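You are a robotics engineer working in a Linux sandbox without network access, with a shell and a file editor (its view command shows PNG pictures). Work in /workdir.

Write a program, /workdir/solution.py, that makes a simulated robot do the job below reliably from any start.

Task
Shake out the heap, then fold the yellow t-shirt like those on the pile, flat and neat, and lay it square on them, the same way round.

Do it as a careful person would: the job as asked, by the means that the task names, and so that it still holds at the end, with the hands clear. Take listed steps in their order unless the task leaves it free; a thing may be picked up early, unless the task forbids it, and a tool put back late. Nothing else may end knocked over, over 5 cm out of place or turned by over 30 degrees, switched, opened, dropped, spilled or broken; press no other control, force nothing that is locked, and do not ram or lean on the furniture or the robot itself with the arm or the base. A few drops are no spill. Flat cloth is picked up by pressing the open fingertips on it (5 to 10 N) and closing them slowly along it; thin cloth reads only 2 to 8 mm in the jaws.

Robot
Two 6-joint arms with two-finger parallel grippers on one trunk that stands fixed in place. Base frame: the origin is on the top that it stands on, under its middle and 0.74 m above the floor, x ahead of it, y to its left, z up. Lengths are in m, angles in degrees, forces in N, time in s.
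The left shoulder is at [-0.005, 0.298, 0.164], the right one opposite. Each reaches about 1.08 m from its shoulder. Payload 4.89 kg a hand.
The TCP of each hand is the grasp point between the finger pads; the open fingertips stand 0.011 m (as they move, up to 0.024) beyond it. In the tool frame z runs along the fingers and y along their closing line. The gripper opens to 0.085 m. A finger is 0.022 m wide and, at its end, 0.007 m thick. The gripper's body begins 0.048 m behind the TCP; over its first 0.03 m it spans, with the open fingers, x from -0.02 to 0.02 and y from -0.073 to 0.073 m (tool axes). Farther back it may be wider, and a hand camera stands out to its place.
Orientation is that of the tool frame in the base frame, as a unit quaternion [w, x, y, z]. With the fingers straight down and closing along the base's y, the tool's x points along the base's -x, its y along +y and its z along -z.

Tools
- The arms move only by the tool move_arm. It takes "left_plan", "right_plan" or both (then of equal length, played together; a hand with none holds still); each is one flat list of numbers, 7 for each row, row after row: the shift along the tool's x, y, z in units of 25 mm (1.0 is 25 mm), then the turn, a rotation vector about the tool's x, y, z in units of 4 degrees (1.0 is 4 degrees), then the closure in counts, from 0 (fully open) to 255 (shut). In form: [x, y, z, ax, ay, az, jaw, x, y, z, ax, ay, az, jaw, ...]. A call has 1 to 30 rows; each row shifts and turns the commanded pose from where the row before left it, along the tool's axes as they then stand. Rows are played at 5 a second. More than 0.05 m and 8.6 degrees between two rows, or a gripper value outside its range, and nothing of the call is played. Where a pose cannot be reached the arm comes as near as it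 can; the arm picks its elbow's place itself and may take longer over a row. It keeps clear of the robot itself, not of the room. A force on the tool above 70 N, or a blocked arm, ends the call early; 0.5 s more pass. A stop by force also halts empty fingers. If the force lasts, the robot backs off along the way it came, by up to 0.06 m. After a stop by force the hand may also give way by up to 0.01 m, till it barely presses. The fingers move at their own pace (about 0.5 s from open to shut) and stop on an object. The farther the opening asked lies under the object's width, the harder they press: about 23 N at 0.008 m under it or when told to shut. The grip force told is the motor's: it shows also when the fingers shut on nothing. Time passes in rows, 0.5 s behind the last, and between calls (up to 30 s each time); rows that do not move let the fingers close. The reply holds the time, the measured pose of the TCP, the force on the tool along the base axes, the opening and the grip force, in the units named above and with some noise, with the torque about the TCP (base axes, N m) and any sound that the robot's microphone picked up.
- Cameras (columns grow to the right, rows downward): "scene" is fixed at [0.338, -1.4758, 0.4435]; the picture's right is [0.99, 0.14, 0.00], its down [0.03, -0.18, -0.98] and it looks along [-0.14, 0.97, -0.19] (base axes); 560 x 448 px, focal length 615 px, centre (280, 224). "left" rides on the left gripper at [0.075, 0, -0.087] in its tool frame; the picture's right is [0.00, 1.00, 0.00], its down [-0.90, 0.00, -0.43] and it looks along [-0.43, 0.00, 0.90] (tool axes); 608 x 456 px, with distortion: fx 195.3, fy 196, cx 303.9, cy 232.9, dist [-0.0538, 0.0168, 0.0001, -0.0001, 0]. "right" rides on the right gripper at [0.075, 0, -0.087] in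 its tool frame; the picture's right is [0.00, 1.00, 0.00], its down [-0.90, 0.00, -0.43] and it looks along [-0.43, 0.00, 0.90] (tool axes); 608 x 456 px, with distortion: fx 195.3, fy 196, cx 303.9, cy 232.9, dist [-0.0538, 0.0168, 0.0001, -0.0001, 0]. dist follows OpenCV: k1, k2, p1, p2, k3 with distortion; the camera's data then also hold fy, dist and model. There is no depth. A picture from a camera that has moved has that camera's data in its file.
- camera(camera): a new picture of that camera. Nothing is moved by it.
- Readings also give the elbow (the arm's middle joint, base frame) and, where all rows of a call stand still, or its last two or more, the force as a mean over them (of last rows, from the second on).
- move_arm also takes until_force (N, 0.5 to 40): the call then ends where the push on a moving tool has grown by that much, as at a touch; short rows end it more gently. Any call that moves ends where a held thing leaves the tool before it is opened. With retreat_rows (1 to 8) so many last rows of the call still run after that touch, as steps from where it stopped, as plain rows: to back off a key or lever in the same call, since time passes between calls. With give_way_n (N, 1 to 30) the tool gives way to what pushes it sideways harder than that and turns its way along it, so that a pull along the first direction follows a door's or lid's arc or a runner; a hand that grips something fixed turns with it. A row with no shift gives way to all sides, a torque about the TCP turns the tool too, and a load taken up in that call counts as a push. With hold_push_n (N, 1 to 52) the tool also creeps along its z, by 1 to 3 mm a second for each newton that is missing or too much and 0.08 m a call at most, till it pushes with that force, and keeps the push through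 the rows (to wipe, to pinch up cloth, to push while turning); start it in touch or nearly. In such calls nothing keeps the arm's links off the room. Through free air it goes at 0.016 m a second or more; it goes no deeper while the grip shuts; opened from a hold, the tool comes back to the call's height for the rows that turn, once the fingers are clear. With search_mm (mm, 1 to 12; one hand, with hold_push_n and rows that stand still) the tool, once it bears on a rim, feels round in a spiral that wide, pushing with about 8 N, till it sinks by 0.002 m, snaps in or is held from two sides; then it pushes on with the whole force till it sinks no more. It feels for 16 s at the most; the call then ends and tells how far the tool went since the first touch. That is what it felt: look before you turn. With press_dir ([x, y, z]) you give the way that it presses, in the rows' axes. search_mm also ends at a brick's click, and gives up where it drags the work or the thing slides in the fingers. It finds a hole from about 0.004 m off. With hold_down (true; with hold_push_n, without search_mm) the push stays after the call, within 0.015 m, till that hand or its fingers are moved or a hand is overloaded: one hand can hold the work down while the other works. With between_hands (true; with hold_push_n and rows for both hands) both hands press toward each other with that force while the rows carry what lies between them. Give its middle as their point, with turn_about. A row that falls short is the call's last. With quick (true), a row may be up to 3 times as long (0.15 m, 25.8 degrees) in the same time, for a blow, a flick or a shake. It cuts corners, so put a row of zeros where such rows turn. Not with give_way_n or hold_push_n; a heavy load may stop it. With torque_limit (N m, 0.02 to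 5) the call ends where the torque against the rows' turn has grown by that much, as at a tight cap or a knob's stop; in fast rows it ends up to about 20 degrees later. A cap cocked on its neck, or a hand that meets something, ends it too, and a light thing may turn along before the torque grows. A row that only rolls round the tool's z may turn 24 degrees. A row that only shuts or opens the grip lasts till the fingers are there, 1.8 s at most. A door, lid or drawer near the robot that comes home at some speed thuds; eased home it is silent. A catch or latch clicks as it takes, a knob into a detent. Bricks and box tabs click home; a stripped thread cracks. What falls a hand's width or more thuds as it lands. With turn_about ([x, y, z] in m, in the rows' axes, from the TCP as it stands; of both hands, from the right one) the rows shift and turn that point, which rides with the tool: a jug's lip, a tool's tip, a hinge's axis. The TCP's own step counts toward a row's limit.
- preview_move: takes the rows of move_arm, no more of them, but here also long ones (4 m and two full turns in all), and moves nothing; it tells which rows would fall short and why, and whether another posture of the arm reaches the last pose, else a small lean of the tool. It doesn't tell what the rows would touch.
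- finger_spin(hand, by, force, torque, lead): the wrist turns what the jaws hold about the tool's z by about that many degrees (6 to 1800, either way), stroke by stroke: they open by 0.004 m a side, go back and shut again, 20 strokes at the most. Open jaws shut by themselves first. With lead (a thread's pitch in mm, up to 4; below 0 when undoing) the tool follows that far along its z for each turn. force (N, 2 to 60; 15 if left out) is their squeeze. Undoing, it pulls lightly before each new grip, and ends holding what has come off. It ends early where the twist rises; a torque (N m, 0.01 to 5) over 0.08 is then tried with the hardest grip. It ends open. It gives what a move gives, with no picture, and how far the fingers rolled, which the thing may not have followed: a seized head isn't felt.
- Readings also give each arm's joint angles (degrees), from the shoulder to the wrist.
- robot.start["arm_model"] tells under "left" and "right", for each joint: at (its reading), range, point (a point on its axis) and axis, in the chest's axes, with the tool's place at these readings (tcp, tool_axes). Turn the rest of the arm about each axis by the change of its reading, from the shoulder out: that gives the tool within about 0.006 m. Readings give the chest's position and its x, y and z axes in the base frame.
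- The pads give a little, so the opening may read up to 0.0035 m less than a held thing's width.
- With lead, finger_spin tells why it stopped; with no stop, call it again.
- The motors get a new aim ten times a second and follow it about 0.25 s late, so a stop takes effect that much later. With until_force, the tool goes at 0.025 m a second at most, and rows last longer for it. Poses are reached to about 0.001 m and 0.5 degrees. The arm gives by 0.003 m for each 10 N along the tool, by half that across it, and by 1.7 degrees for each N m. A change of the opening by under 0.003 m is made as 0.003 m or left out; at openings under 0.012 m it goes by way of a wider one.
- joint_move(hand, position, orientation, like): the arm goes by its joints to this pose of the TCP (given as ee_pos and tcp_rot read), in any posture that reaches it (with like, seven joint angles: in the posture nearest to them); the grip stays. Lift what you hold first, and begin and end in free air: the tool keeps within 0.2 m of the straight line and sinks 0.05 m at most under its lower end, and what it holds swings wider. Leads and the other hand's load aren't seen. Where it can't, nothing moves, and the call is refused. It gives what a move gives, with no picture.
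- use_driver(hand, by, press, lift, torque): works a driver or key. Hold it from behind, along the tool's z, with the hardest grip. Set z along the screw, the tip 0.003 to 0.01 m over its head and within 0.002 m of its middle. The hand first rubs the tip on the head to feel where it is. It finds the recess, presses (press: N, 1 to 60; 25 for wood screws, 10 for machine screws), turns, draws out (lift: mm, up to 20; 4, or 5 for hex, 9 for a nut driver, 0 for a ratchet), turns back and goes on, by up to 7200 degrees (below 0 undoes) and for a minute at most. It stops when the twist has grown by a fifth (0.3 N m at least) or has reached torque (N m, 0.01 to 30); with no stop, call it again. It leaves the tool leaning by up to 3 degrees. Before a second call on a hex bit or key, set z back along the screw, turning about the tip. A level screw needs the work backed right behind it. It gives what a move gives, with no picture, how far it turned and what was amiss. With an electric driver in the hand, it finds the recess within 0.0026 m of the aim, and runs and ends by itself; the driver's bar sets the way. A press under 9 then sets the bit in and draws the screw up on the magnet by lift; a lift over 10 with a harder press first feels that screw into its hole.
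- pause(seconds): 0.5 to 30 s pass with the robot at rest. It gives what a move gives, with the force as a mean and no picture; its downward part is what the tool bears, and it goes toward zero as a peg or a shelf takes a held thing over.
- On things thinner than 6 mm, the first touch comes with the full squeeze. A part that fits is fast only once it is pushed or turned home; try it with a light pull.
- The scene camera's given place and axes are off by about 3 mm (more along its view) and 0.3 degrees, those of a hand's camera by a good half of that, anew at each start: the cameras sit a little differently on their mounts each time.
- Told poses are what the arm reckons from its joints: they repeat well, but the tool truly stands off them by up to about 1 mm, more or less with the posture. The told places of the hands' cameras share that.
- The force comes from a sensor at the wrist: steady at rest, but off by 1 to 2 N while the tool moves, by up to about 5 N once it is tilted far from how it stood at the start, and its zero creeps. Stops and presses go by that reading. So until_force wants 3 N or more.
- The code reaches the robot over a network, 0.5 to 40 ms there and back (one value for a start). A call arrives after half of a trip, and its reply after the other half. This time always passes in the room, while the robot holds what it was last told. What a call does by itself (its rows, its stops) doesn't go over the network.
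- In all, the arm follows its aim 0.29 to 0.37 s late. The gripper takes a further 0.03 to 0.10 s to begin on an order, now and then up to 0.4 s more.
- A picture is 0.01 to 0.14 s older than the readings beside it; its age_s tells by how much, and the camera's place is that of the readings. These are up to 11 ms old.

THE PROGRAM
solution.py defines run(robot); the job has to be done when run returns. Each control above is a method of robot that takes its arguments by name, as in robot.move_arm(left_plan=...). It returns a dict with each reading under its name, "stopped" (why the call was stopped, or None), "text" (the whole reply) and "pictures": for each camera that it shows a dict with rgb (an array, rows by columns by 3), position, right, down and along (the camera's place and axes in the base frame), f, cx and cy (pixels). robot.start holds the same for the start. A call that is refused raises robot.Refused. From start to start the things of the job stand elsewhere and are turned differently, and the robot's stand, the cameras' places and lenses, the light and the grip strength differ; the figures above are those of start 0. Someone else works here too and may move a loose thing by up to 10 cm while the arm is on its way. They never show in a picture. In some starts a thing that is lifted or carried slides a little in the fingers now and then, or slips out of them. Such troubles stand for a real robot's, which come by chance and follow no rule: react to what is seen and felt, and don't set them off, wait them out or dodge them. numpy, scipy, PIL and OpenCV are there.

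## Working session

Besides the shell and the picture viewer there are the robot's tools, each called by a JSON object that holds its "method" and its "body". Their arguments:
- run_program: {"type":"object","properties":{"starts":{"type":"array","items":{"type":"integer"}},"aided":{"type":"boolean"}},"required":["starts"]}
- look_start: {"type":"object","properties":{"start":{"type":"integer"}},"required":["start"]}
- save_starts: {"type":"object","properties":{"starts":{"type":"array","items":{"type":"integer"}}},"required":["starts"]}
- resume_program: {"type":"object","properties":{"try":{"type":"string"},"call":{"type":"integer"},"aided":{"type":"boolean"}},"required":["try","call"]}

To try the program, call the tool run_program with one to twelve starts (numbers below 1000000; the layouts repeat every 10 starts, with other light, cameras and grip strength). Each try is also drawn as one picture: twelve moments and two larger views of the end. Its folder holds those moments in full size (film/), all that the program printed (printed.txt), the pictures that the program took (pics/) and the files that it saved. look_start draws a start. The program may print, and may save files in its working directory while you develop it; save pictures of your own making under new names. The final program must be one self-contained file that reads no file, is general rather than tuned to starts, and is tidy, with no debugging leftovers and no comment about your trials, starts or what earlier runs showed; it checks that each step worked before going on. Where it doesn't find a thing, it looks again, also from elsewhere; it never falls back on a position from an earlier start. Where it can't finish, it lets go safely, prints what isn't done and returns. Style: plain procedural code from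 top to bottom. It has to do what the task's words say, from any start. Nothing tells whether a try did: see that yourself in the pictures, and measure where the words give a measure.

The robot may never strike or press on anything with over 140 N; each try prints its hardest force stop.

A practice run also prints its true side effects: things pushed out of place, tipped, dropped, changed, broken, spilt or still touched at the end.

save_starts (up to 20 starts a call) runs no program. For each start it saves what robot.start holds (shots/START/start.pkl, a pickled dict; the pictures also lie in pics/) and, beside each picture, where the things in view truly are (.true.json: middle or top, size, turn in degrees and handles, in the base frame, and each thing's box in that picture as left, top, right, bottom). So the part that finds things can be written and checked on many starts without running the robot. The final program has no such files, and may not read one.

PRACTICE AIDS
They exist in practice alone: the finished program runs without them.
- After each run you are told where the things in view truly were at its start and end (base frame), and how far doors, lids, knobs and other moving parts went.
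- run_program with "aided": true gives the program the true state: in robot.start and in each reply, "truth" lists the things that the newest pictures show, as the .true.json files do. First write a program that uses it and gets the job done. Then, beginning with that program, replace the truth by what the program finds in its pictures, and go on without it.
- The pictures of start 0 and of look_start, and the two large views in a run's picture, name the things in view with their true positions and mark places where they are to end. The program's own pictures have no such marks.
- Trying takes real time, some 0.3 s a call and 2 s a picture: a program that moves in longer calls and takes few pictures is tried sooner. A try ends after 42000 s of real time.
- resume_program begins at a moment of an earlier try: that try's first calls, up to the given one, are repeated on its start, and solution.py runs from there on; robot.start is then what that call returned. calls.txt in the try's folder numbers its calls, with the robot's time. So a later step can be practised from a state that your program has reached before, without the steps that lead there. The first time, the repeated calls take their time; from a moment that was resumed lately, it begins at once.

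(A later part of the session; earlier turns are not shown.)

{"method": "run_program", "body": {"starts": [12,13,14,15,16,17,18,19,20,21,22,23], "aided": true}}

```text
start 12: the program ran to its end; ended at 135 s after 79 calls; force stops 0; side effects: none; picture: runs/006_start12/film.png
truly, at the start (base frame, m): yellow t-shirt middle [0.166, -0.209, 0.03], its own corners (two of the hem, then the upper outer ends) [[0.203, -0.225, 0.001], [0.151, -0.228, 0.001], [0.053, -0.229, 0.001], [0.206, -0.15, 0.001]], the middle of its top edge [0.147, -0.223, 0.046], 20% lying open
truly, at the end (base frame, m): yellow t-shirt middle [0.554, -0.026, 0.019], its own corners (two of the hem, then the upper outer ends) [[0.462, -0.147, 0.002], [0.615, -0.194, 0.026], [0.506, -0.001, 0.008], [0.404, 0.027, 0.013]], the middle of its top edge [0.624, -0.022, 0.035], 32% lying open
 c4 flat [[0.398, -0.309, 0.001], [0.314, -0.374, 0.045], [0.612, -0.347, 0.017], [0.347, -0.279, 0.001]] neck [0.401, -0.345, 0.057] open 0.28 top 0.081
{'left': (array([ 0.406, -0.289]), np.float64(-111.80140948635182)), 'right': (array([ 0.332, -0.362]), np.float64(33.05465617058866))}
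hover      t=112.6 real=6348  | l [0.4071, -0.2867, 0.0408] F [3.1, 4.6, 2.5] gap 0.0403  | r [0.3305, -0.3615, 0.0402] F [-3.5, -5.4, 0.1] gap 0.0403
touch      t=113.6 real=6566  | l [0.4084, -0.289, 0.0306] F [7.0, 5.5, 16.2] gap 0.0433  | r [0.3325, -0.3614, 0.0283] F [-7.7, -1.9, 18.9] gap 0.0425
shut       t=116.6 real=7293  | l [0.4084, -0.2903, 0.033] F [13.0, 4.8, 30.4] gap 0.0085  | r [0.3332, -0.3625, 0.028] F [-8.0, -3.8, 29.3] gap 0.0192
   SHORT left 0.015 [0.36 0.04 0.5 ] [28.6, -7.5, 0.0, 79.2, 80.2, 73.7, -60.7]
   SHORT right 0.019 [ 0.36 -0.2   0.5 ] [2.5, -19.0, 0.0, 86.3, 66.9, 70.8, -87.2]
up         t=120.2 real=7834  | l [0.3584, 0.0274, 0.4929] F [0.5, -2.8, -0.6] gap 0.0048  | r [0.3723, -0.1925, 0.4874] F [-0.9, 1.9, -0.7] gap 0.0059
   >> stopped in row 1 (right hand): the force on the tool changed by as much as was asked; the commanded pose now lies on the row's line, as far along as the tool got
   STOPPED stopped in row 1 (right hand): the force on the tool changed by as much as was asked; the commanded pose now lies on the row's line, as far along as the tool got
taut       t=121.4 real=7968  | l [0.3583, 0.0332, 0.4944] F [0.3, -4.2, -0.9] gap 0.0048  | r [0.3708, -0.1962, 0.4894] F [-0.5, 3.8, -0.3] gap 0.0059
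TRUTH c5 hang [[0.318, -0.14, 0.329], [0.372, -0.202, 0.479], [0.412, -0.018, 0.283], [0.316, 0.008, 0.265]] neck [0.363, -0.026, 0.479] open 0.16 top 0.491
width 0.22940000000000002
laid       t=126.1 real=8356  | l [0.6115, 0.0286, 0.0421] F [-1.2, -2.0, 2.6] gap 0.0048  | r [0.6083, -0.1917, 0.039] F [-0.8, 1.5, 0.4] gap 0.0059
free       t=127.9 real=8442  | l [0.6003, 0.0595, 0.1382] F [0.3, -0.3, -0.6] gap 0.0396  | r [0.6002, -0.2184, 0.14] F [-0.5, -0.3, -0.1] gap 0.0400
look       t=130.9 real=8457  | l [0.501, -0.0217, 0.4204] F [-0.6, -0.2, -0.3] gap 0.0847  | r [0.4487, -0.5997, 0.3499] F [0.6, -0.5, 0.2] gap 0.0847
TRUTH c5 flat [[0.462, -0.147, 0.002], [0.615, -0.194, 0.026], [0.506, -0.001, 0.008], [0.404, 0.027, 0.013]] neck [0.624, -0.022, 0.035] open 0.32 top 0.066
end        t=130.9 real=8479  | l [0.501, -0.0217, 0.4204] F [-0.6, -0.2, -0.3] gap 0.0847  | r [0.4487, -0.5997, 0.3499] F [0.6, -0.5, 0.2] gap 0.0847

start 13: the program ran to its end; ended at 150 s after 84 calls; force stops 0; side effects: none; picture: runs/006_start13/film.png
truly, at the start (base frame, m): yellow t-shirt middle [0.166, -0.209, 0.03], its own corners (two of the hem, then the upper outer ends) [[0.203, -0.225, 0.001], [0.151, -0.228, 0.001], [0.053, -0.229, 0.001], [0.206, -0.15, 0.001]], the middle of its top edge [0.147, -0.223, 0.046], 20% lying open
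truly, at the end (base frame, m): yellow t-shirt middle [0.408, -0.305, 0.014], its own corners (two of the hem, then the upper outer ends) [[0.377, -0.33, 0.011], [0.324, -0.388, 0.012], [0.628, -0.353, 0.005], [0.386, -0.264, 0.001]], the middle of its top edge [0.392, -0.323, 0.045], 30% lying open
}
hover      t=107.9 real=6428  | l [0.3937, -0.2934, 0.0392] F [3.9, 28.4, 6.6] gap 0.0601  | r [0.336, -0.3703, 0.0348] F [-4.5, -29.5, -5.1] gap 0.0605
touch      t=109.8 real=6725  | l [0.3932, -0.2963, 0.0264] F [5.9, 39.1, 18.4] gap 0.0620  | r [0.3376, -0.3684, 0.0222] F [-7.1, -40.1, 2.4] gap 0.0620
   >> stops so far: 1
   >> stopped in row 1 (left hand): the arm was blocked (hand on the other arm); the commanded pose is now the measured one
   STOPPED stopped in row 1 (left hand): the arm was blocked (hand on the other arm); the commanded pose is now the measured one
shut       t=110.4 real=6827  | l [0.3931, -0.2971, 0.0298] F [0.5, 0.0, 7.6] gap 0.0499  | r [0.3381, -0.3676, 0.0247] F [0.2, 1.7, 9.5] gap 0.0495
   >> stops so far: 1
   >> stopped in row 4 (left hand): the held thing left the tool; the commanded pose is now the measured one
   STOPPED stopped in row 4 (left hand): the held thing left the tool; the commanded pose is now the measured one
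up         t=112.0 real=6993  | l [0.3905, -0.2832, 0.1637] F [0.3, -0.2, -0.2] gap 0.0000  | r [0.3394, -0.3574, 0.1632] F [-0.1, -1.1, 0.1] gap 0.0000
   >> stops so far: 1
taut       t=133.2 real=7130  | l [0.3591, 0.0998, 0.5001] F [0.7, -0.6, -0.3] gap 0.0000  | r [0.3602, -0.2606, 0.5002] F [-0.5, -0.5, 0.0] gap 0.0000
TRUTH c5 hang [[0.377, -0.33, 0.011], [0.324, -0.388, 0.012], [0.628, -0.353, 0.005], [0.386, -0.264, 0.001]] neck [0.392, -0.323, 0.045] open 0.3 top 0.059
width 0.3604
   >> stops so far: 1
   >> stops so far: 1
shaken     t=136.1 real=7158  | l [0.3596, 0.0942, 0.4998] F [0.4, -0.9, -0.5] gap 0.0000  | r [0.3605, -0.2549, 0.5004] F [-0.1, -0.6, 0.3] gap 0.0000
   >> stops so far: 1
laid       t=140.0 real=7186  | l [0.6091, 0.0932, 0.0395] F [0.2, -0.3, -0.2] gap 0.0000  | r [0.6086, -0.2524, 0.0392] F [-0.1, -0.6, 0.3] gap 0.0000
   >> stops so far: 1
free       t=142.3 real=7199  | l [0.6001, 0.1242, 0.1401] F [0.4, -0.5, 0.2] gap 0.0400  | r [0.6005, -0.2845, 0.1398] F [0.2, -0.2, 0.6] gap 0.0400
   >> stops so far: 1
look       t=146.0 real=7219  | l [0.4995, -0.0191, 0.4197] F [0.1, -0.4, -0.3] gap 0.0851  | r [0.4491, -0.5992, 0.3506] F [-0.5, 0.0, 0.5] gap 0.0847
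TRUTH c5 flat [[0.377, -0.33, 0.011], [0.324, -0.388, 0.012], [0.628, -0.353, 0.005], [0.386, -0.264, 0.001]] neck [0.392, -0.323, 0.045] open 0.3 top 0.059
end        t=146.0 real=7242  | l [0.4995, -0.0191, 0.4197] F [0.1, -0.4, -0.3] gap 0.0851  | r [0.4491, -0.5992, 0.3506] F [-0.5, 0.0, 0.5] gap 0.0847

start 14: the program ran to its end; ended at 130 s after 84 calls; force stops 0; side effects: none; picture: runs/006_start14/film.png
truly, at the start (base frame, m): yellow t-shirt middle [0.137, -0.201, 0.03], its own corners (two of the hem, then the upper outer ends) [[0.145, -0.272, 0.002], [0.139, -0.217, 0.001], [0.239, -0.165, 0.001], [0.062, -0.261, 0.001]], the middle of its top edge [0.164, -0.114, 0.004], 20% lying open
truly, at the end (base frame, m): yellow t-shirt middle [0.467, -0.07, 0.011], its own corners (two of the hem, then the upper outer ends) [[0.606, -0.223, 0.024], [0.6, 0.068, 0.033], [0.429, 0.078, 0.001], [0.419, -0.231, 0.001]], the middle of its top edge [0.288, -0.042, 0.012], 63% lying open
  | r [0.4501, -0.6008, 0.3498] F [0.3, -0.3, 0.2] gap 0.0851
TRUTH c4 flat [[0.377, -0.194, 0.008], [0.429, 0.105, 0.002], [0.619, 0.157, 0.008], [0.618, -0.237, 0.005]] neck [0.565, 0.007, 0.017] open 0.56 top 0.046
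{'left': (array([0.44 , 0.086]), np.float64(-60.63462998151488)), 'right': (array([ 0.391, -0.177]), np.float64(50.23527694475641))}
hover      t=104.5 real=6608  | l [0.4396, 0.0851, 0.0283] F [0.0, 0.2, 0.8] gap 0.0848  | r [0.3905, -0.1777, 0.0285] F [0.7, 0.0, 0.6] gap 0.0851
touch      t=105.7 real=6698  | l [0.44, 0.0854, 0.0123] F [-1.1, 0.2, 6.7] gap 0.0857  | r [0.3914, -0.177, 0.0108] F [0.0, -0.5, 1.5] gap 0.0851
shut       t=108.8 real=6998  | l [0.4408, 0.086, 0.0257] F [-0.3, -0.4, 10.7] gap 0.0040  | r [0.391, -0.177, 0.0242] F [-0.8, 0.2, 3.8] gap 0.0036
up         t=111.7 real=7336  | l [0.3607, 0.0381, 0.496] F [1.1, 0.3, -1.1] gap 0.0036  | r [0.3587, -0.1993, 0.4992] F [-0.1, -0.7, 0.4] gap 0.0029
   >> stopped in row 2 (left hand): the force on the tool changed by as much as was asked; the commanded pose now lies on the row's line, as far along as the tool got
   STOPPED stopped in row 2 (left hand): the force on the tool changed by as much as was asked; the commanded pose now lies on the row's line, as far along as the tool got
taut       t=114.1 real=7541  | l [0.361, 0.0714, 0.4987] F [0.7, -0.8, -0.5] gap 0.0036  | r [0.3601, -0.2315, 0.4994] F [0.5, 1.5, 0.5] gap 0.0029
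TRUTH c5 hang [[0.361, -0.236, 0.486], [0.36, 0.073, 0.489], [0.329, 0.077, 0.179], [0.347, -0.223, 0.164]] neck [0.371, -0.04, 0.112] open 0.13 top 0.506
width 0.3029
shaken     t=116.9 real=7799  | l [0.359, 0.0655, 0.5004] F [1.0, -0.2, -0.5] gap 0.0036  | r [0.3597, -0.2261, 0.5001] F [0.8, 0.2, 1.0] gap 0.0029
laid       t=120.8 real=8128  | l [0.6087, 0.0665, 0.0394] F [0.6, -0.1, 0.0] gap 0.0036  | r [0.609, -0.2232, 0.0402] F [0.0, 0.4, 1.1] gap 0.0029
free       t=122.7 real=8229  | l [0.6, 0.0952, 0.1402] F [1.1, 0.7, -0.9] gap 0.0396  | r [0.5996, -0.2559, 0.1395] F [0.5, -1.3, 1.0] gap 0.0400
look       t=125.8 real=8250  | l [0.4993, -0.0203, 0.4191] F [0.0, 0.0, 0.1] gap 0.0851  | r [0.4509, -0.6004, 0.3488] F [0.7, -0.5, 0.5] gap 0.0851
TRUTH c5 flat [[0.606, -0.223, 0.024], [0.6, 0.068, 0.033], [0.429, 0.078, 0.001], [0.419, -0.231, 0.001]] neck [0.288, -0.042, 0.012] open 0.63 top 0.044
end        t=125.8 real=8268  | l [0.4993, -0.0203, 0.4191] F [0.0, 0.0, 0.1] gap 0.0851  | r [0.4509, -0.6004, 0.3488] F [0.7, -0.5, 0.5] gap 0.0851

start 15: the simulator could not run this start; take another

start 16: the program ran to its end; ended at 114 s after 79 calls; force stops 0; side effects: none; picture: runs/006_start16/film.png
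truly, at the start (base frame, m): yellow t-shirt middle [0.137, -0.201, 0.03], its own corners (two of the hem, then the upper outer ends) [[0.145, -0.272, 0.002], [0.139, -0.217, 0.001], [0.239, -0.165, 0.001], [0.062, -0.261, 0.001]], the middle of its top edge [0.164, -0.114, 0.004], 20% lying open
truly, at the end (base frame, m): yellow t-shirt middle [0.488, -0.084, 0.011], its own corners (two of the hem, then the upper outer ends) [[0.608, -0.227, 0.012], [0.617, 0.056, 0.039], [0.411, 0.083, 0.003], [0.471, -0.184, 0.001]], the middle of its top edge [0.318, -0.099, 0.004], 59% lying open
.3, -0.3, 0.1] gap 0.0851
TRUTH c4 flat [[0.438, -0.258, 0.005], [0.417, 0.014, 0.002], [0.617, 0.15, 0.019], [0.612, -0.291, 0.017]] neck [0.557, -0.052, 0.006] open 0.52 top 0.039
{'left': (array([0.436, 0.004]), np.float64(-27.89869813622552)), 'right': (array([ 0.45, -0.24]), np.float64(56.6729218858691))}
hover      t=88.6 real=4555  | l [0.4356, 0.0027, 0.0375] F [0.0, -0.6, 0.3] gap 0.0600  | r [0.4492, -0.2406, 0.0354] F [0.6, 0.0, -0.1] gap 0.0605
touch      t=89.8 real=4647  | l [0.4368, 0.0034, 0.0216] F [-1.7, 1.5, 12.7] gap 0.0611  | r [0.4502, -0.24, 0.0204] F [-1.7, -1.0, 11.3] gap 0.0611
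shut       t=95.9 real=5392  | l [0.4384, 0.0022, 0.0266] F [2.2, 0.7, 22.7] gap 0.0067  | r [0.4519, -0.2386, 0.0259] F [1.5, 3.5, 10.1] gap 0.0051
   SHORT left 0.011 [0.36 0.04 0.5 ] [25.5, -8.7, 0.0, 80.7, 80.1, 71.7, -62.8]
   SHORT right 0.01 [ 0.36 -0.2   0.5 ] [2.2, -20.5, 0.0, 86.8, 66.7, 70.7, -87.3]
up         t=98.9 real=5706  | l [0.3666, 0.0416, 0.4914] F [-0.1, -0.5, -0.5] gap 0.0056  | r [0.3631, -0.1943, 0.492] F [1.1, 1.1, -0.4] gap 0.0051
   >> stopped in row 1 (left hand): the force on the tool changed by as much as was asked; the commanded pose now lies on the row's line, as far along as the tool got
   STOPPED stopped in row 1 (left hand): the force on the tool changed by as much as was asked; the commanded pose now lies on the row's line, as far along as the tool got
taut       t=100.6 real=5919  | l [0.3649, 0.0576, 0.4945] F [-0.1, -2.6, -0.4] gap 0.0040  | r [0.3624, -0.2118, 0.4943] F [1.1, 3.2, -0.3] gap 0.0051
TRUTH c5 hang [[0.357, -0.236, 0.472], [0.361, 0.066, 0.466], [0.348, 0.049, 0.146], [0.43, -0.227, 0.214]] neck [0.387, -0.101, 0.116] open 0.13 top 0.51
width 0.2694
laid       t=105.5 real=6455  | l [0.6091, 0.0507, 0.0399] F [-0.3, -0.8, 1.3] gap 0.0040  | r [0.6091, -0.2103, 0.0413] F [0.1, 1.3, 0.2] gap 0.0051
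free       t=107.6 real=6619  | l [0.6003, 0.0787, 0.1399] F [-0.4, -0.2, -0.4] gap 0.0400  | r [0.6008, -0.2384, 0.1395] F [-0.2, 0.3, -0.1] gap 0.0400
look       t=110.7 real=6674  | l [0.4998, -0.0206, 0.4194] F [-0.2, -0.3, -0.9] gap 0.0851  | r [0.4489, -0.6003, 0.3493] F [0.7, -0.1, -0.7] gap 0.0851
TRUTH c5 flat [[0.608, -0.227, 0.012], [0.617, 0.056, 0.039], [0.411, 0.083, 0.003], [0.471, -0.184, 0.001]] neck [0.318, -0.099, 0.004] open 0.59 top 0.043
end        t=110.7 real=6694  | l [0.4998, -0.0206, 0.4194] F [-0.2, -0.3, -0.9] gap 0.0851  | r [0.4489, -0.6003, 0.3493] F [0.7, -0.1, -0.7] gap 0.0851

start 17: the program ran to its end; ended at 149 s after 84 calls; force stops 0; side effects: none; picture: runs/006_start17/film.png
truly, at the start (base frame, m): yellow t-shirt middle [0.137, -0.201, 0.03], its own corners (two of the hem, then the upper outer ends) [[0.145, -0.272, 0.002], [0.139, -0.217, 0.001], [0.239, -0.165, 0.001], [0.062, -0.261, 0.001]], the middle of its top edge [0.164, -0.115, 0.004], 20% lying open
truly, at the end (base frame, m): yellow t-shirt middle [0.494, -0.094, 0.014], its own corners (two of the hem, then the upper outer ends) [[0.605, -0.222, 0.002], [0.599, 0.055, 0.024], [0.385, 0.064, 0.007], [0.39, -0.16, 0.011]], the middle of its top edge [0.388, -0.145, 0.002], 52% lying open
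3503] F [0.1, 0.7, -0.4] gap 0.0848
TRUTH c4 flat [[0.44, -0.274, 0.004], [0.383, 0.002, 0.002], [0.613, 0.164, 0.006], [0.607, -0.305, 0.001]] neck [0.548, -0.076, 0.006] open 0.58 top 0.041
{'left': (array([ 0.403, -0.008]), np.float64(-25.852425226096884)), 'right': (array([ 0.45 , -0.254]), np.float64(63.747790755862695))}
hover      t=119.0 real=7552  | l [0.4029, -0.0056, 0.0283] F [-0.3, 0.0, 0.0] gap 0.0853  | r [0.449, -0.2551, 0.028] F [-0.3, -0.2, 0.7] gap 0.0848
touch      t=120.2 real=7643  | l [0.4028, -0.0087, 0.0122] F [-1.6, 1.0, 8.2] gap 0.0861  | r [0.4498, -0.2544, 0.0112] F [-0.9, 0.0, 7.5] gap 0.0856
shut       t=127.8 real=8321  | l [0.4048, -0.0089, 0.0256] F [0.7, -3.5, 15.1] gap 0.0067  | r [0.45, -0.2525, 0.0251] F [-3.9, 4.2, 17.0] gap 0.0059
up         t=131.1 real=8475  | l [0.3636, 0.0362, 0.4945] F [-0.4, 0.6, -1.4] gap 0.0057  | r [0.3591, -0.1985, 0.4937] F [-0.9, -0.6, -1.1] gap 0.0035
   >> stopped in row 1 (right hand): the force on the tool changed by as much as was asked; the commanded pose now lies on the row's line, as far along as the tool got
   STOPPED stopped in row 1 (right hand): the force on the tool changed by as much as was asked; the commanded pose now lies on the row's line, as far along as the tool got
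taut       t=133.0 real=8543  | l [0.3623, 0.0585, 0.4965] F [-0.6, -0.6, -0.7] gap 0.0057  | r [0.3601, -0.2195, 0.496] F [-1.0, 1.2, 0.1] gap 0.0035
TRUTH c5 hang [[0.361, -0.222, 0.473], [0.361, 0.062, 0.481], [0.32, 0.047, 0.159], [0.349, -0.158, 0.235]] neck [0.395, -0.14, 0.14] open 0.13 top 0.522
width 0.278
shaken     t=136.0 real=8709  | l [0.3601, 0.0534, 0.5004] F [-0.3, 0.1, -1.1] gap 0.0057  | r [0.3597, -0.2133, 0.5] F [-0.7, 0.3, -0.5] gap 0.0035
laid       t=140.0 real=8977  | l [0.6091, 0.0529, 0.0387] F [-0.6, 0.2, -0.3] gap 0.0057  | r [0.6083, -0.2129, 0.0395] F [-0.8, 0.0, -0.3] gap 0.0035
free       t=141.9 real=9060  | l [0.5998, 0.0834, 0.14] F [-0.3, 0.5, -1.0] gap 0.0397  | r [0.6006, -0.2441, 0.14] F [-0.3, -0.3, 0.0] gap 0.0397
look       t=145.0 real=9067  | l [0.5009, -0.0202, 0.4205] F [-0.4, 0.2, -0.4] gap 0.0853  | r [0.4509, -0.5997, 0.3508] F [0.8, 0.2, -0.1] gap 0.0853
TRUTH c5 flat [[0.605, -0.222, 0.002], [0.599, 0.055, 0.024], [0.385, 0.064, 0.007], [0.39, -0.16, 0.011]] neck [0.388, -0.145, 0.002] open 0.52 top 0.049
end        t=145.0 real=9076  | l [0.5009, -0.0202, 0.4205] F [-0.4, 0.2, -0.4] gap 0.0853  | r [0.4509, -0.5997, 0.3508] F [0.8, 0.2, -0.1] gap 0.0853

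start 18: the program ran to its end; ended at 139 s after 84 calls; force stops 0; side effects: none; picture: runs/006_start18/film.png
truly, at the start (base frame, m): yellow t-shirt middle [0.137, -0.201, 0.03], its own corners (two of the hem, then the upper outer ends) [[0.145, -0.272, 0.002], [0.139, -0.217, 0.001], [0.239, -0.165, 0.001], [0.062, -0.261, 0.001]], the middle of its top edge [0.164, -0.115, 0.004], 20% lying open
truly, at the end (base frame, m): yellow t-shirt middle [0.466, -0.07, 0.01], its own corners (two of the hem, then the upper outer ends) [[0.595, -0.212, 0.016], [0.595, 0.076, 0.018], [0.379, 0.088, 0.001], [0.412, -0.246, 0.005]], the middle of its top edge [0.292, -0.046, 0.003], 63% lying open
3  | r [0.4498, -0.5991, 0.3505] F [0.2, 0.1, -0.3] gap 0.0848
TRUTH c4 flat [[0.424, -0.282, 0.004], [0.396, 0.014, 0.003], [0.601, 0.156, 0.019], [0.615, -0.303, 0.016]] neck [0.528, -0.072, 0.006] open 0.55 top 0.032
{'left': (array([0.415, 0.002]), np.float64(-32.28842604835717)), 'right': (array([ 0.433, -0.262]), np.float64(65.38034203282268))}
hover      t=110.0 real=6051  | l [0.4142, 0.0024, 0.0418] F [0.0, 0.2, 0.4] gap 0.0403  | r [0.4318, -0.2621, 0.0409] F [0.6, 0.4, 0.5] gap 0.0399
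touch      t=111.3 real=6136  | l [0.414, 0.0021, 0.0245] F [-2.5, 1.2, 12.8] gap 0.0412  | r [0.4351, -0.2627, 0.0243] F [-1.5, -0.5, 11.9] gap 0.0407
shut       t=117.8 real=7012  | l [0.4165, 0.0006, 0.0265] F [-0.4, -2.5, 21.4] gap 0.0071  | r [0.4343, -0.2611, 0.026] F [1.1, 2.6, 21.2] gap 0.0053
up         t=120.8 real=7361  | l [0.3612, 0.037, 0.4923] F [0.6, 0.5, 0.6] gap 0.0023  | r [0.3627, -0.1988, 0.4917] F [0.8, 0.3, 2.3] gap 0.0053
   >> stopped in row 2 (right hand): the force on the tool changed by as much as was asked; the commanded pose now lies on the row's line, as far along as the tool got
   STOPPED stopped in row 2 (right hand): the force on the tool changed by as much as was asked; the commanded pose now lies on the row's line, as far along as the tool got
taut       t=123.0 real=7554  | l [0.3605, 0.0669, 0.496] F [0.5, -1.7, 1.1] gap 0.0023  | r [0.3613, -0.228, 0.496] F [0.4, 2.3, 2.3] gap 0.0053
TRUTH c5 hang [[0.362, -0.241, 0.467], [0.357, 0.076, 0.47], [0.322, 0.058, 0.166], [0.334, -0.22, 0.175]] neck [0.368, -0.047, 0.103] open 0.14 top 0.491
width 0.2949
shaken     t=126.0 real=7799  | l [0.3602, 0.0607, 0.5] F [0.1, -0.7, 0.9] gap 0.0023  | r [0.3603, -0.2212, 0.5] F [0.4, 1.2, 1.9] gap 0.0053
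laid       t=130.0 real=8102  | l [0.6088, 0.0618, 0.0382] F [0.0, -0.2, 1.3] gap 0.0023  | r [0.6083, -0.2202, 0.0398] F [0.1, 1.5, 2.9] gap 0.0053
free       t=132.2 real=8212  | l [0.5998, 0.0915, 0.14] F [-0.2, 0.6, 1.2] gap 0.0403  | r [0.5998, -0.2522, 0.1398] F [0.7, 0.3, 2.6] gap 0.0399
look       t=135.3 real=8226  | l [0.4991, -0.019, 0.4195] F [0.2, -0.1, 0.0] gap 0.0848  | r [0.4489, -0.5998, 0.3494] F [0.7, 0.5, 0.3] gap 0.0853
TRUTH c5 flat [[0.595, -0.212, 0.016], [0.595, 0.076, 0.018], [0.379, 0.088, 0.001], [0.412, -0.246, 0.005]] neck [0.292, -0.046, 0.003] open 0.63 top 0.038
end        t=135.3 real=8249  | l [0.4991, -0.019, 0.4195] F [0.2, -0.1, 0.0] gap 0.0848  | r [0.4489, -0.5998, 0.3494] F [0.7, 0.5, 0.3] gap 0.0853

start 19: the program ran to its end; ended at 147 s after 84 calls; force stops 0; side effects: none; picture: runs/006_start19/film.png
truly, at the start (base frame, m): yellow t-shirt middle [0.137, -0.201, 0.03], its own corners (two of the hem, then the upper outer ends) [[0.145, -0.272, 0.002], [0.139, -0.217, 0.001], [0.239, -0.165, 0.001], [0.062, -0.261, 0.001]], the middle of its top edge [0.164, -0.114, 0.004], 20% lying open
truly, at the end (base frame, m): yellow t-shirt middle [0.525, -0.07, 0.015], its own corners (two of the hem, then the upper outer ends) [[0.607, -0.224, 0.01], [0.592, 0.071, 0.015], [0.387, 0.007, 0.024], [0.405, -0.171, 0.014]], the middle of its top edge [0.429, -0.061, 0.002], 44% lying open
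 0.004, 0.002], [0.626, 0.151, 0.011], [0.595, -0.304, 0.003]] neck [0.534, -0.083, 0.006] open 0.53 top 0.039
{'left': (array([ 0.441, -0.008]), np.float64(-32.807386147051076)), 'right': (array([ 0.45 , -0.265]), np.float64(60.66178037699183))}
hover      t=118.1 real=7105  | l [0.441, -0.0074, 0.0362] F [-0.3, -0.1, 0.9] gap 0.0605  | r [0.4498, -0.2671, 0.0353] F [-0.2, 0.1, 0.3] gap 0.0601
touch      t=119.2 real=7235  | l [0.4432, -0.0075, 0.022] F [-0.1, 1.9, 12.4] gap 0.0623  | r [0.4502, -0.2641, 0.0203] F [-2.0, -0.9, 9.9] gap 0.0617
shut       t=126.2 real=8124  | l [0.4412, -0.0112, 0.0281] F [-2.7, -4.6, 25.9] gap 0.0065  | r [0.4509, -0.2644, 0.0259] F [-0.3, 1.6, 21.5] gap 0.0071
   SHORT left 0.012 [0.36 0.04 0.5 ] [26.0, -8.4, 0.0, 80.5, 80.1, 72.3, -62.3]
up         t=129.8 real=8383  | l [0.3662, 0.0396, 0.4903] F [-0.5, 0.2, -0.6] gap 0.0053  | r [0.3603, -0.1969, 0.4927] F [0.0, 1.9, 0.1] gap 0.0065
   >> stopped in row 2 (left hand): the force on the tool changed by as much as was asked; the commanded pose now lies on the row's line, as far along as the tool got
   STOPPED stopped in row 2 (left hand): the force on the tool changed by as much as was asked; the commanded pose now lies on the row's line, as far along as the tool got
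taut       t=131.8 real=8486  | l [0.3632, 0.0652, 0.495] F [0.0, -2.2, 0.2] gap 0.0053  | r [0.3601, -0.2246, 0.4964] F [0.2, 3.8, 0.1] gap 0.0065
TRUTH c5 hang [[0.357, -0.235, 0.472], [0.367, 0.08, 0.468], [0.318, 0.038, 0.233], [0.317, -0.225, 0.249]] neck [0.381, -0.056, 0.178] open 0.14 top 0.508
width 0.2898
shaken     t=134.7 real=8607  | l [0.3604, 0.0588, 0.4993] F [-0.1, -1.0, -0.4] gap 0.0047  | r [0.3603, -0.2195, 0.4991] F [0.1, 2.4, 0.7] gap 0.0065
laid       t=138.5 real=8942  | l [0.609, 0.0571, 0.0401] F [-0.9, -0.7, 1.4] gap 0.0053  | r [0.6095, -0.2179, 0.0414] F [0.0, 2.8, 0.8] gap 0.0065
free       t=140.4 real=8998  | l [0.6006, 0.0882, 0.1393] F [-0.2, -0.3, 0.0] gap 0.0400  | r [0.5991, -0.2494, 0.1399] F [0.3, 1.8, 1.0] gap 0.0403
look       t=143.4 real=9030  | l [0.4995, -0.0204, 0.4204] F [0.2, -0.2, 0.1] gap 0.0853  | r [0.4488, -0.5995, 0.3488] F [-0.3, 0.4, -0.2] gap 0.0853
TRUTH c5 flat [[0.607, -0.224, 0.01], [0.592, 0.071, 0.015], [0.387, 0.007, 0.024], [0.405, -0.171, 0.014]] neck [0.429, -0.061, 0.002] open 0.44 top 0.052
end        t=143.4 real=9046  | l [0.4995, -0.0204, 0.4204] F [0.2, -0.2, 0.1] gap 0.0853  | r [0.4488, -0.5995, 0.3488] F [-0.3, 0.4, -0.2] gap 0.0853

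start 20: the program ran to its end; ended at 83 s after 57 calls; force stops 0; side effects: none; picture: runs/006_start20/film.png
truly, at the start (base frame, m): yellow t-shirt middle [0.166, -0.209, 0.03], its own corners (two of the hem, then the upper outer ends) [[0.203, -0.225, 0.001], [0.151, -0.228, 0.001], [0.053, -0.229, 0.001], [0.206, -0.15, 0.001]], the middle of its top edge [0.147, -0.223, 0.046], 20% lying open
truly, at the end (base frame, m): yellow t-shirt middle [0.575, -0.065, 0.015], its own corners (two of the hem, then the upper outer ends) [[0.565, -0.241, 0.002], [0.535, -0.26, 0.002], [0.512, 0.054, 0.012], [0.448, 0.041, 0.001]], the middle of its top edge [0.613, 0.086, 0.007], 38% lying open; folded yellow t-shirt middle [0.151, 0.176, 0.031], turned -105.0 degrees; folded yellow t-shirt middle [0.149, 0.179, 0.01], turned -107.0 degrees
eft 0.118 [0.518 0.033 0.029] [25.0, 17.6, 0.0, 100.0, 118.1, 86.9, -46.0]
   SHORT right 0.134 [0.467 0.031 0.029] [27.7, 12.5, 0.0, 108.7, 121.1, 88.9, 53.7]
hover      t=73.9 real=4187  | l [0.5212, 0.043, 0.146] F [7.6, 48.2, 15.1] gap 0.0840  | r [0.4622, -0.0519, 0.1338] F [-7.9, -49.2, -15.4] gap 0.0792
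   >> right hand out of reach, approached as far as the arm can: row 1 (row 1: the arm would meet the other arm; short by 0.032 m and 0.0 degrees)
   SHORT left 0.106 [0.518 0.033 0.015] [24.2, 19.2, 0.0, 102.4, 122.0, 84.9, -47.3]
   SHORT right 0.136 [0.467 0.031 0.015] [28.2, 14.3, 0.0, 107.9, 120.1, 90.1, 55.1]
touch      t=74.8 real=4192  | l [0.521, 0.0418, 0.1199] F [3.0, 52.7, 32.0] gap 0.0865  | r [0.4622, -0.0525, 0.1218] F [-2.9, -53.1, -31.0] gap 0.0777
shut       t=77.1 real=4211  | l [0.5153, 0.0357, 0.1096] F [-4.5, 22.2, -3.3] gap 0.0000  | r [0.4676, -0.0412, 0.1249] F [5.3, -22.8, 4.5] gap 0.0000
PINCH FAILED
   >> right hand out of reach, approached as far as the arm can: row 1 (row 1: the arm would meet the other arm; short by 0.042 m and 0.0 degrees)
   SHORT left 0.021 [0.518 0.033 0.08 ] [25.7, 21.2, 0.0, 103.0, 124.9, 87.3, -44.0]
   SHORT right 0.086 [0.467 0.031 0.08 ] [28.4, 14.5, 0.0, 108.7, 122.8, 89.2, 54.9]
   >> left hand out of reach, approached as far as the arm can: row 1 (row 1: the arm would meet the other arm; short by 0.01 m and 2.0 degrees)
   >> right hand out of reach, approached as far as the arm can: row 1 (row 1: the arm would meet the other arm; short by 0.038 m and 1.0 degrees)
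   SHORT left 0.066 [0.518 0.033 0.032] [25.5, 21.3, 0.0, 103.0, 124.9, 87.1, -44.0]
   SHORT right 0.116 [0.467 0.031 0.032] [28.5, 14.0, 0.0, 109.3, 123.7, 89.2, 54.8]
hover      t=79.5 real=4239  | l [0.5211, 0.0383, 0.0983] F [9.3, 34.5, 3.2] gap 0.0744  | r [0.4624, -0.0456, 0.1196] F [-8.3, -34.2, -2.5] gap 0.0713
   >> right hand out of reach, approached as far as the arm can: row 1 (row 1: the arm would meet the other arm; short by 0.042 m and 0.0 degrees)
   SHORT left 0.06 [0.518 0.033 0.018] [25.1, 22.8, 0.0, 104.5, 128.1, 85.3, -44.4]
   SHORT right 0.122 [0.467 0.031 0.018] [28.7, 15.0, 0.0, 108.8, 123.2, 89.6, 55.2]
touch      t=80.5 real=4245  | l [0.5199, 0.0349, 0.0787] F [2.6, 28.0, 18.3] gap 0.0759  | r [0.4627, -0.0449, 0.1136] F [-3.3, -29.0, -18.0] gap 0.0724
shut       t=83.3 real=4266  | l [0.5183, 0.0339, 0.0622] F [4.1, 19.8, -5.8] gap 0.0000  | r [0.4649, -0.0405, 0.1106] F [-4.5, -19.3, 6.0] gap 0.0000

start 21: the program ran to its end; ended at 168 s after 92 calls; force stops 0; side effects: none; picture: runs/006_start21/film.png
truly, at the start (base frame, m): yellow t-shirt middle [0.166, -0.209, 0.03], its own corners (two of the hem, then the upper outer ends) [[0.203, -0.225, 0.001], [0.151, -0.228, 0.001], [0.053, -0.229, 0.001], [0.206, -0.15, 0.001]], the middle of its top edge [0.147, -0.223, 0.046], 20% lying open
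truly, at the end (base frame, m): yellow t-shirt middle [0.349, -0.142, 0.021], its own corners (two of the hem, then the upper outer ends) [[0.368, -0.251, 0.003], [0.288, -0.189, 0.036], [0.454, -0.218, 0.004], [0.26, -0.164, 0.001]], the middle of its top edge [0.376, -0.162, 0.057], 22% lying open
the tool changed by as much as was asked (hand on the other arm); the commanded pose now lies on the row's line, as far along as the tool got
   STOPPED stopped in row 1 (left hand): the force on the tool changed by as much as was asked (hand on the other arm); the commanded pose now lies on the row's line, as far along as the tool got
taut       t=151.3 real=9437  | l [0.377, -0.3234, 0.0667] F [-0.7, 4.1, 1.7] gap 0.0080  | r [0.3296, -0.3756, 0.0399] F [1.5, -3.8, 0.0] gap 0.0109
TRUTH c5 hang [[0.387, -0.356, 0.012], [0.326, -0.371, 0.03], [0.617, -0.358, 0.019], [0.321, -0.305, 0.001]] neck [0.389, -0.377, 0.049] open 0.24 top 0.066
width 0.05219999999999997
   >> right hand out of reach, approached as far as the arm can: row 6 (row 6: the arm would meet the other arm; short by 0.025 m and 0.0 degrees)
   >> stops so far: 1
   SHORT left 0.258 [ 0.36 -0.06  0.5 ] [51.0, 24.9, 0.0, 69.3, 95.1, 87.9, -4.9]
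   SHORT right 0.292 [ 0.36 -0.1   0.5 ] [1.9, -32.6, 0.0, 128.9, 102.2, 83.5, -28.7]
   >> stops so far: 1
shaken     t=155.2 real=9548  | l [0.372, -0.1927, 0.2798] F [17.5, 3.6, -8.5] gap 0.0051  | r [0.3392, -0.2493, 0.2493] F [-17.3, -3.4, 8.4] gap 0.0109
   >> right hand out of reach, approached as far as the arm can: row 2 (row 2: the arm would meet the other arm; short by 0.014 m and 0.0 degrees)
   >> stops so far: 1
   SHORT left 0.412 [ 0.61 -0.06  0.04] [49.9, 17.2, 0.0, 70.6, 87.6, 86.6, -4.4]
   SHORT right 0.413 [ 0.61 -0.1   0.04] [12.0, -33.0, 0.0, 120.9, 97.5, 84.8, -19.2]
laid       t=156.3 real=9576  | l [0.344, -0.1469, 0.3426] F [35.9, 3.8, -9.7] gap 0.0051  | r [0.3197, -0.2056, 0.3135] F [-36.3, -3.7, 9.6] gap 0.0109
   >> stops so far: 1
   SHORT left 0.024 [ 0.6  -0.03  0.14] [29.1, 32.1, 0.0, 76.6, 109.7, 88.2, -27.9]
   SHORT right 0.034 [ 0.6  -0.13  0.14] [12.6, 19.2, 0.0, 105.5, 128.7, 84.9, -17.1]
free       t=160.4 real=9623  | l [0.6039, -0.0449, 0.1587] F [0.1, -0.2, 0.4] gap 0.0400  | r [0.5911, -0.1423, 0.1094] F [-0.9, -0.6, 0.7] gap 0.0400
   >> stops so far: 1
look       t=164.4 real=9631  | l [0.5001, -0.0192, 0.4194] F [0.0, 0.0, -0.6] gap 0.0851  | r [0.4517, -0.5988, 0.3517] F [-0.2, 0.9, 0.3] gap 0.0851
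TRUTH c5 flat [[0.368, -0.251, 0.003], [0.288, -0.189, 0.036], [0.454, -0.218, 0.004], [0.26, -0.164, 0.001]] neck [0.376, -0.162, 0.057] open 0.22 top 0.067
end        t=164.4 real=9643  | l [0.5001, -0.0192, 0.4194] F [0.0, 0.0, -0.6] gap 0.0851  | r [0.4517, -0.5988, 0.3517] F [-0.2, 0.9, 0.3] gap 0.0851

start 22: the program ran to its end; ended at 135 s after 84 calls; force stops 1, the hardest at 90 N; side effects: none; picture: runs/006_start22/film.png
truly, at the start (base frame, m): yellow t-shirt middle [0.166, -0.209, 0.03], its own corners (two of the hem, then the upper outer ends) [[0.203, -0.225, 0.001], [0.151, -0.228, 0.001], [0.053, -0.229, 0.001], [0.206, -0.15, 0.001]], the middle of its top edge [0.147, -0.223, 0.046], 20% lying open
truly, at the end (base frame, m): yellow t-shirt middle [0.545, 0.009, 0.017], its own corners (two of the hem, then the upper outer ends) [[0.614, -0.168, 0.007], [0.596, 0.044, 0.021], [0.397, -0.011, 0.003], [0.512, -0.015, 0.001]], the middle of its top edge [0.474, 0.057, 0.001], 31% lying open
[-0.3, -0.3, 0.3] gap 0.0600  | r [0.3599, -0.1771, 0.0362] F [0.3, 0.1, 0.1] gap 0.0604
   >> stops so far: 1, the hardest at 90 N
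touch      t=111.7 real=7435  | l [0.441, -0.0432, 0.0258] F [0.1, -0.7, 7.1] gap 0.0604  | r [0.3621, -0.1774, 0.023] F [0.3, -0.1, 0.4] gap 0.0604
   >> stops so far: 1, the hardest at 90 N
shut       t=115.0 real=7869  | l [0.4406, -0.0428, 0.0316] F [0.7, -0.4, 7.4] gap 0.0104  | r [0.3629, -0.1772, 0.026] F [0.6, 0.0, 8.4] gap 0.0044
   >> stops so far: 1, the hardest at 90 N
up         t=117.9 real=8178  | l [0.3614, 0.0381, 0.4976] F [0.7, -16.2, -1.6] gap 0.0097  | r [0.3607, -0.1943, 0.4968] F [-0.1, 16.8, -1.7] gap 0.0044
   >> stops so far: 1, the hardest at 90 N
   >> stopped in row 1 (right hand): the force on the tool changed by as much as was asked; the commanded pose now lies on the row's line, as far along as the tool got
   STOPPED stopped in row 1 (right hand): the force on the tool changed by as much as was asked; the commanded pose now lies on the row's line, as far along as the tool got
taut       t=119.0 real=8266  | l [0.3606, 0.0373, 0.4989] F [1.0, -12.0, -1.2] gap 0.0097  | r [0.3605, -0.1939, 0.4978] F [0.3, 12.0, -1.5] gap 0.0044
TRUTH c5 hang [[0.358, -0.208, 0.477], [0.357, 0.042, 0.449], [0.352, 0.001, 0.218], [0.415, -0.028, 0.255]] neck [0.414, 0.047, 0.25] open 0.14 top 0.498
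width 0.2312
   >> stops so far: 1, the hardest at 90 N
   >> stops so far: 1, the hardest at 90 N
shaken     t=121.7 real=8437  | l [0.3606, 0.0309, 0.4981] F [0.9, -5.6, -1.9] gap 0.0097  | r [0.3601, -0.1907, 0.4991] F [0.0, 6.3, -1.8] gap 0.0044
   >> stops so far: 1, the hardest at 90 N
laid       t=125.5 real=8634  | l [0.612, 0.0313, 0.0454] F [-1.4, -7.2, 4.7] gap 0.0097  | r [0.61, -0.1914, 0.0405] F [0.2, 7.6, -1.0] gap 0.0044
   >> stops so far: 1, the hardest at 90 N
free       t=128.3 real=8935  | l [0.6004, 0.0613, 0.1357] F [0.5, 0.2, -1.8] gap 0.0405  | r [0.5996, -0.2213, 0.1387] F [0.3, 0.5, -0.7] gap 0.0405
   >> stops so far: 1, the hardest at 90 N
look       t=131.3 real=8968  | l [0.4996, -0.0193, 0.4203] F [0.1, -0.6, -0.5] gap 0.0851  | r [0.4512, -0.5995, 0.3512] F [0.0, 0.1, -0.2] gap 0.0851
TRUTH c5 flat [[0.614, -0.168, 0.007], [0.596, 0.044, 0.021], [0.397, -0.011, 0.003], [0.512, -0.015, 0.001]] neck [0.474, 0.057, 0.001] open 0.31 top 0.057
end        t=131.3 real=8987  | l [0.4996, -0.0193, 0.4203] F [0.1, -0.6, -0.5] gap 0.0851  | r [0.4512, -0.5995, 0.3512] F [0.0, 0.1, -0.2] gap 0.0851

start 23: the simulator could not run this start; take another
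```

```bash
cd /workdir; ls runs
```

```text
002_start0
003_start0
004_start2
004_start9
005_start2
005_start5
005_start7
005_start9
006_start12
006_start13
006_start14
006_start15
006_start16
006_start17
006_start18
006_start19
006_start20
006_start21
006_start22
006_start23
```

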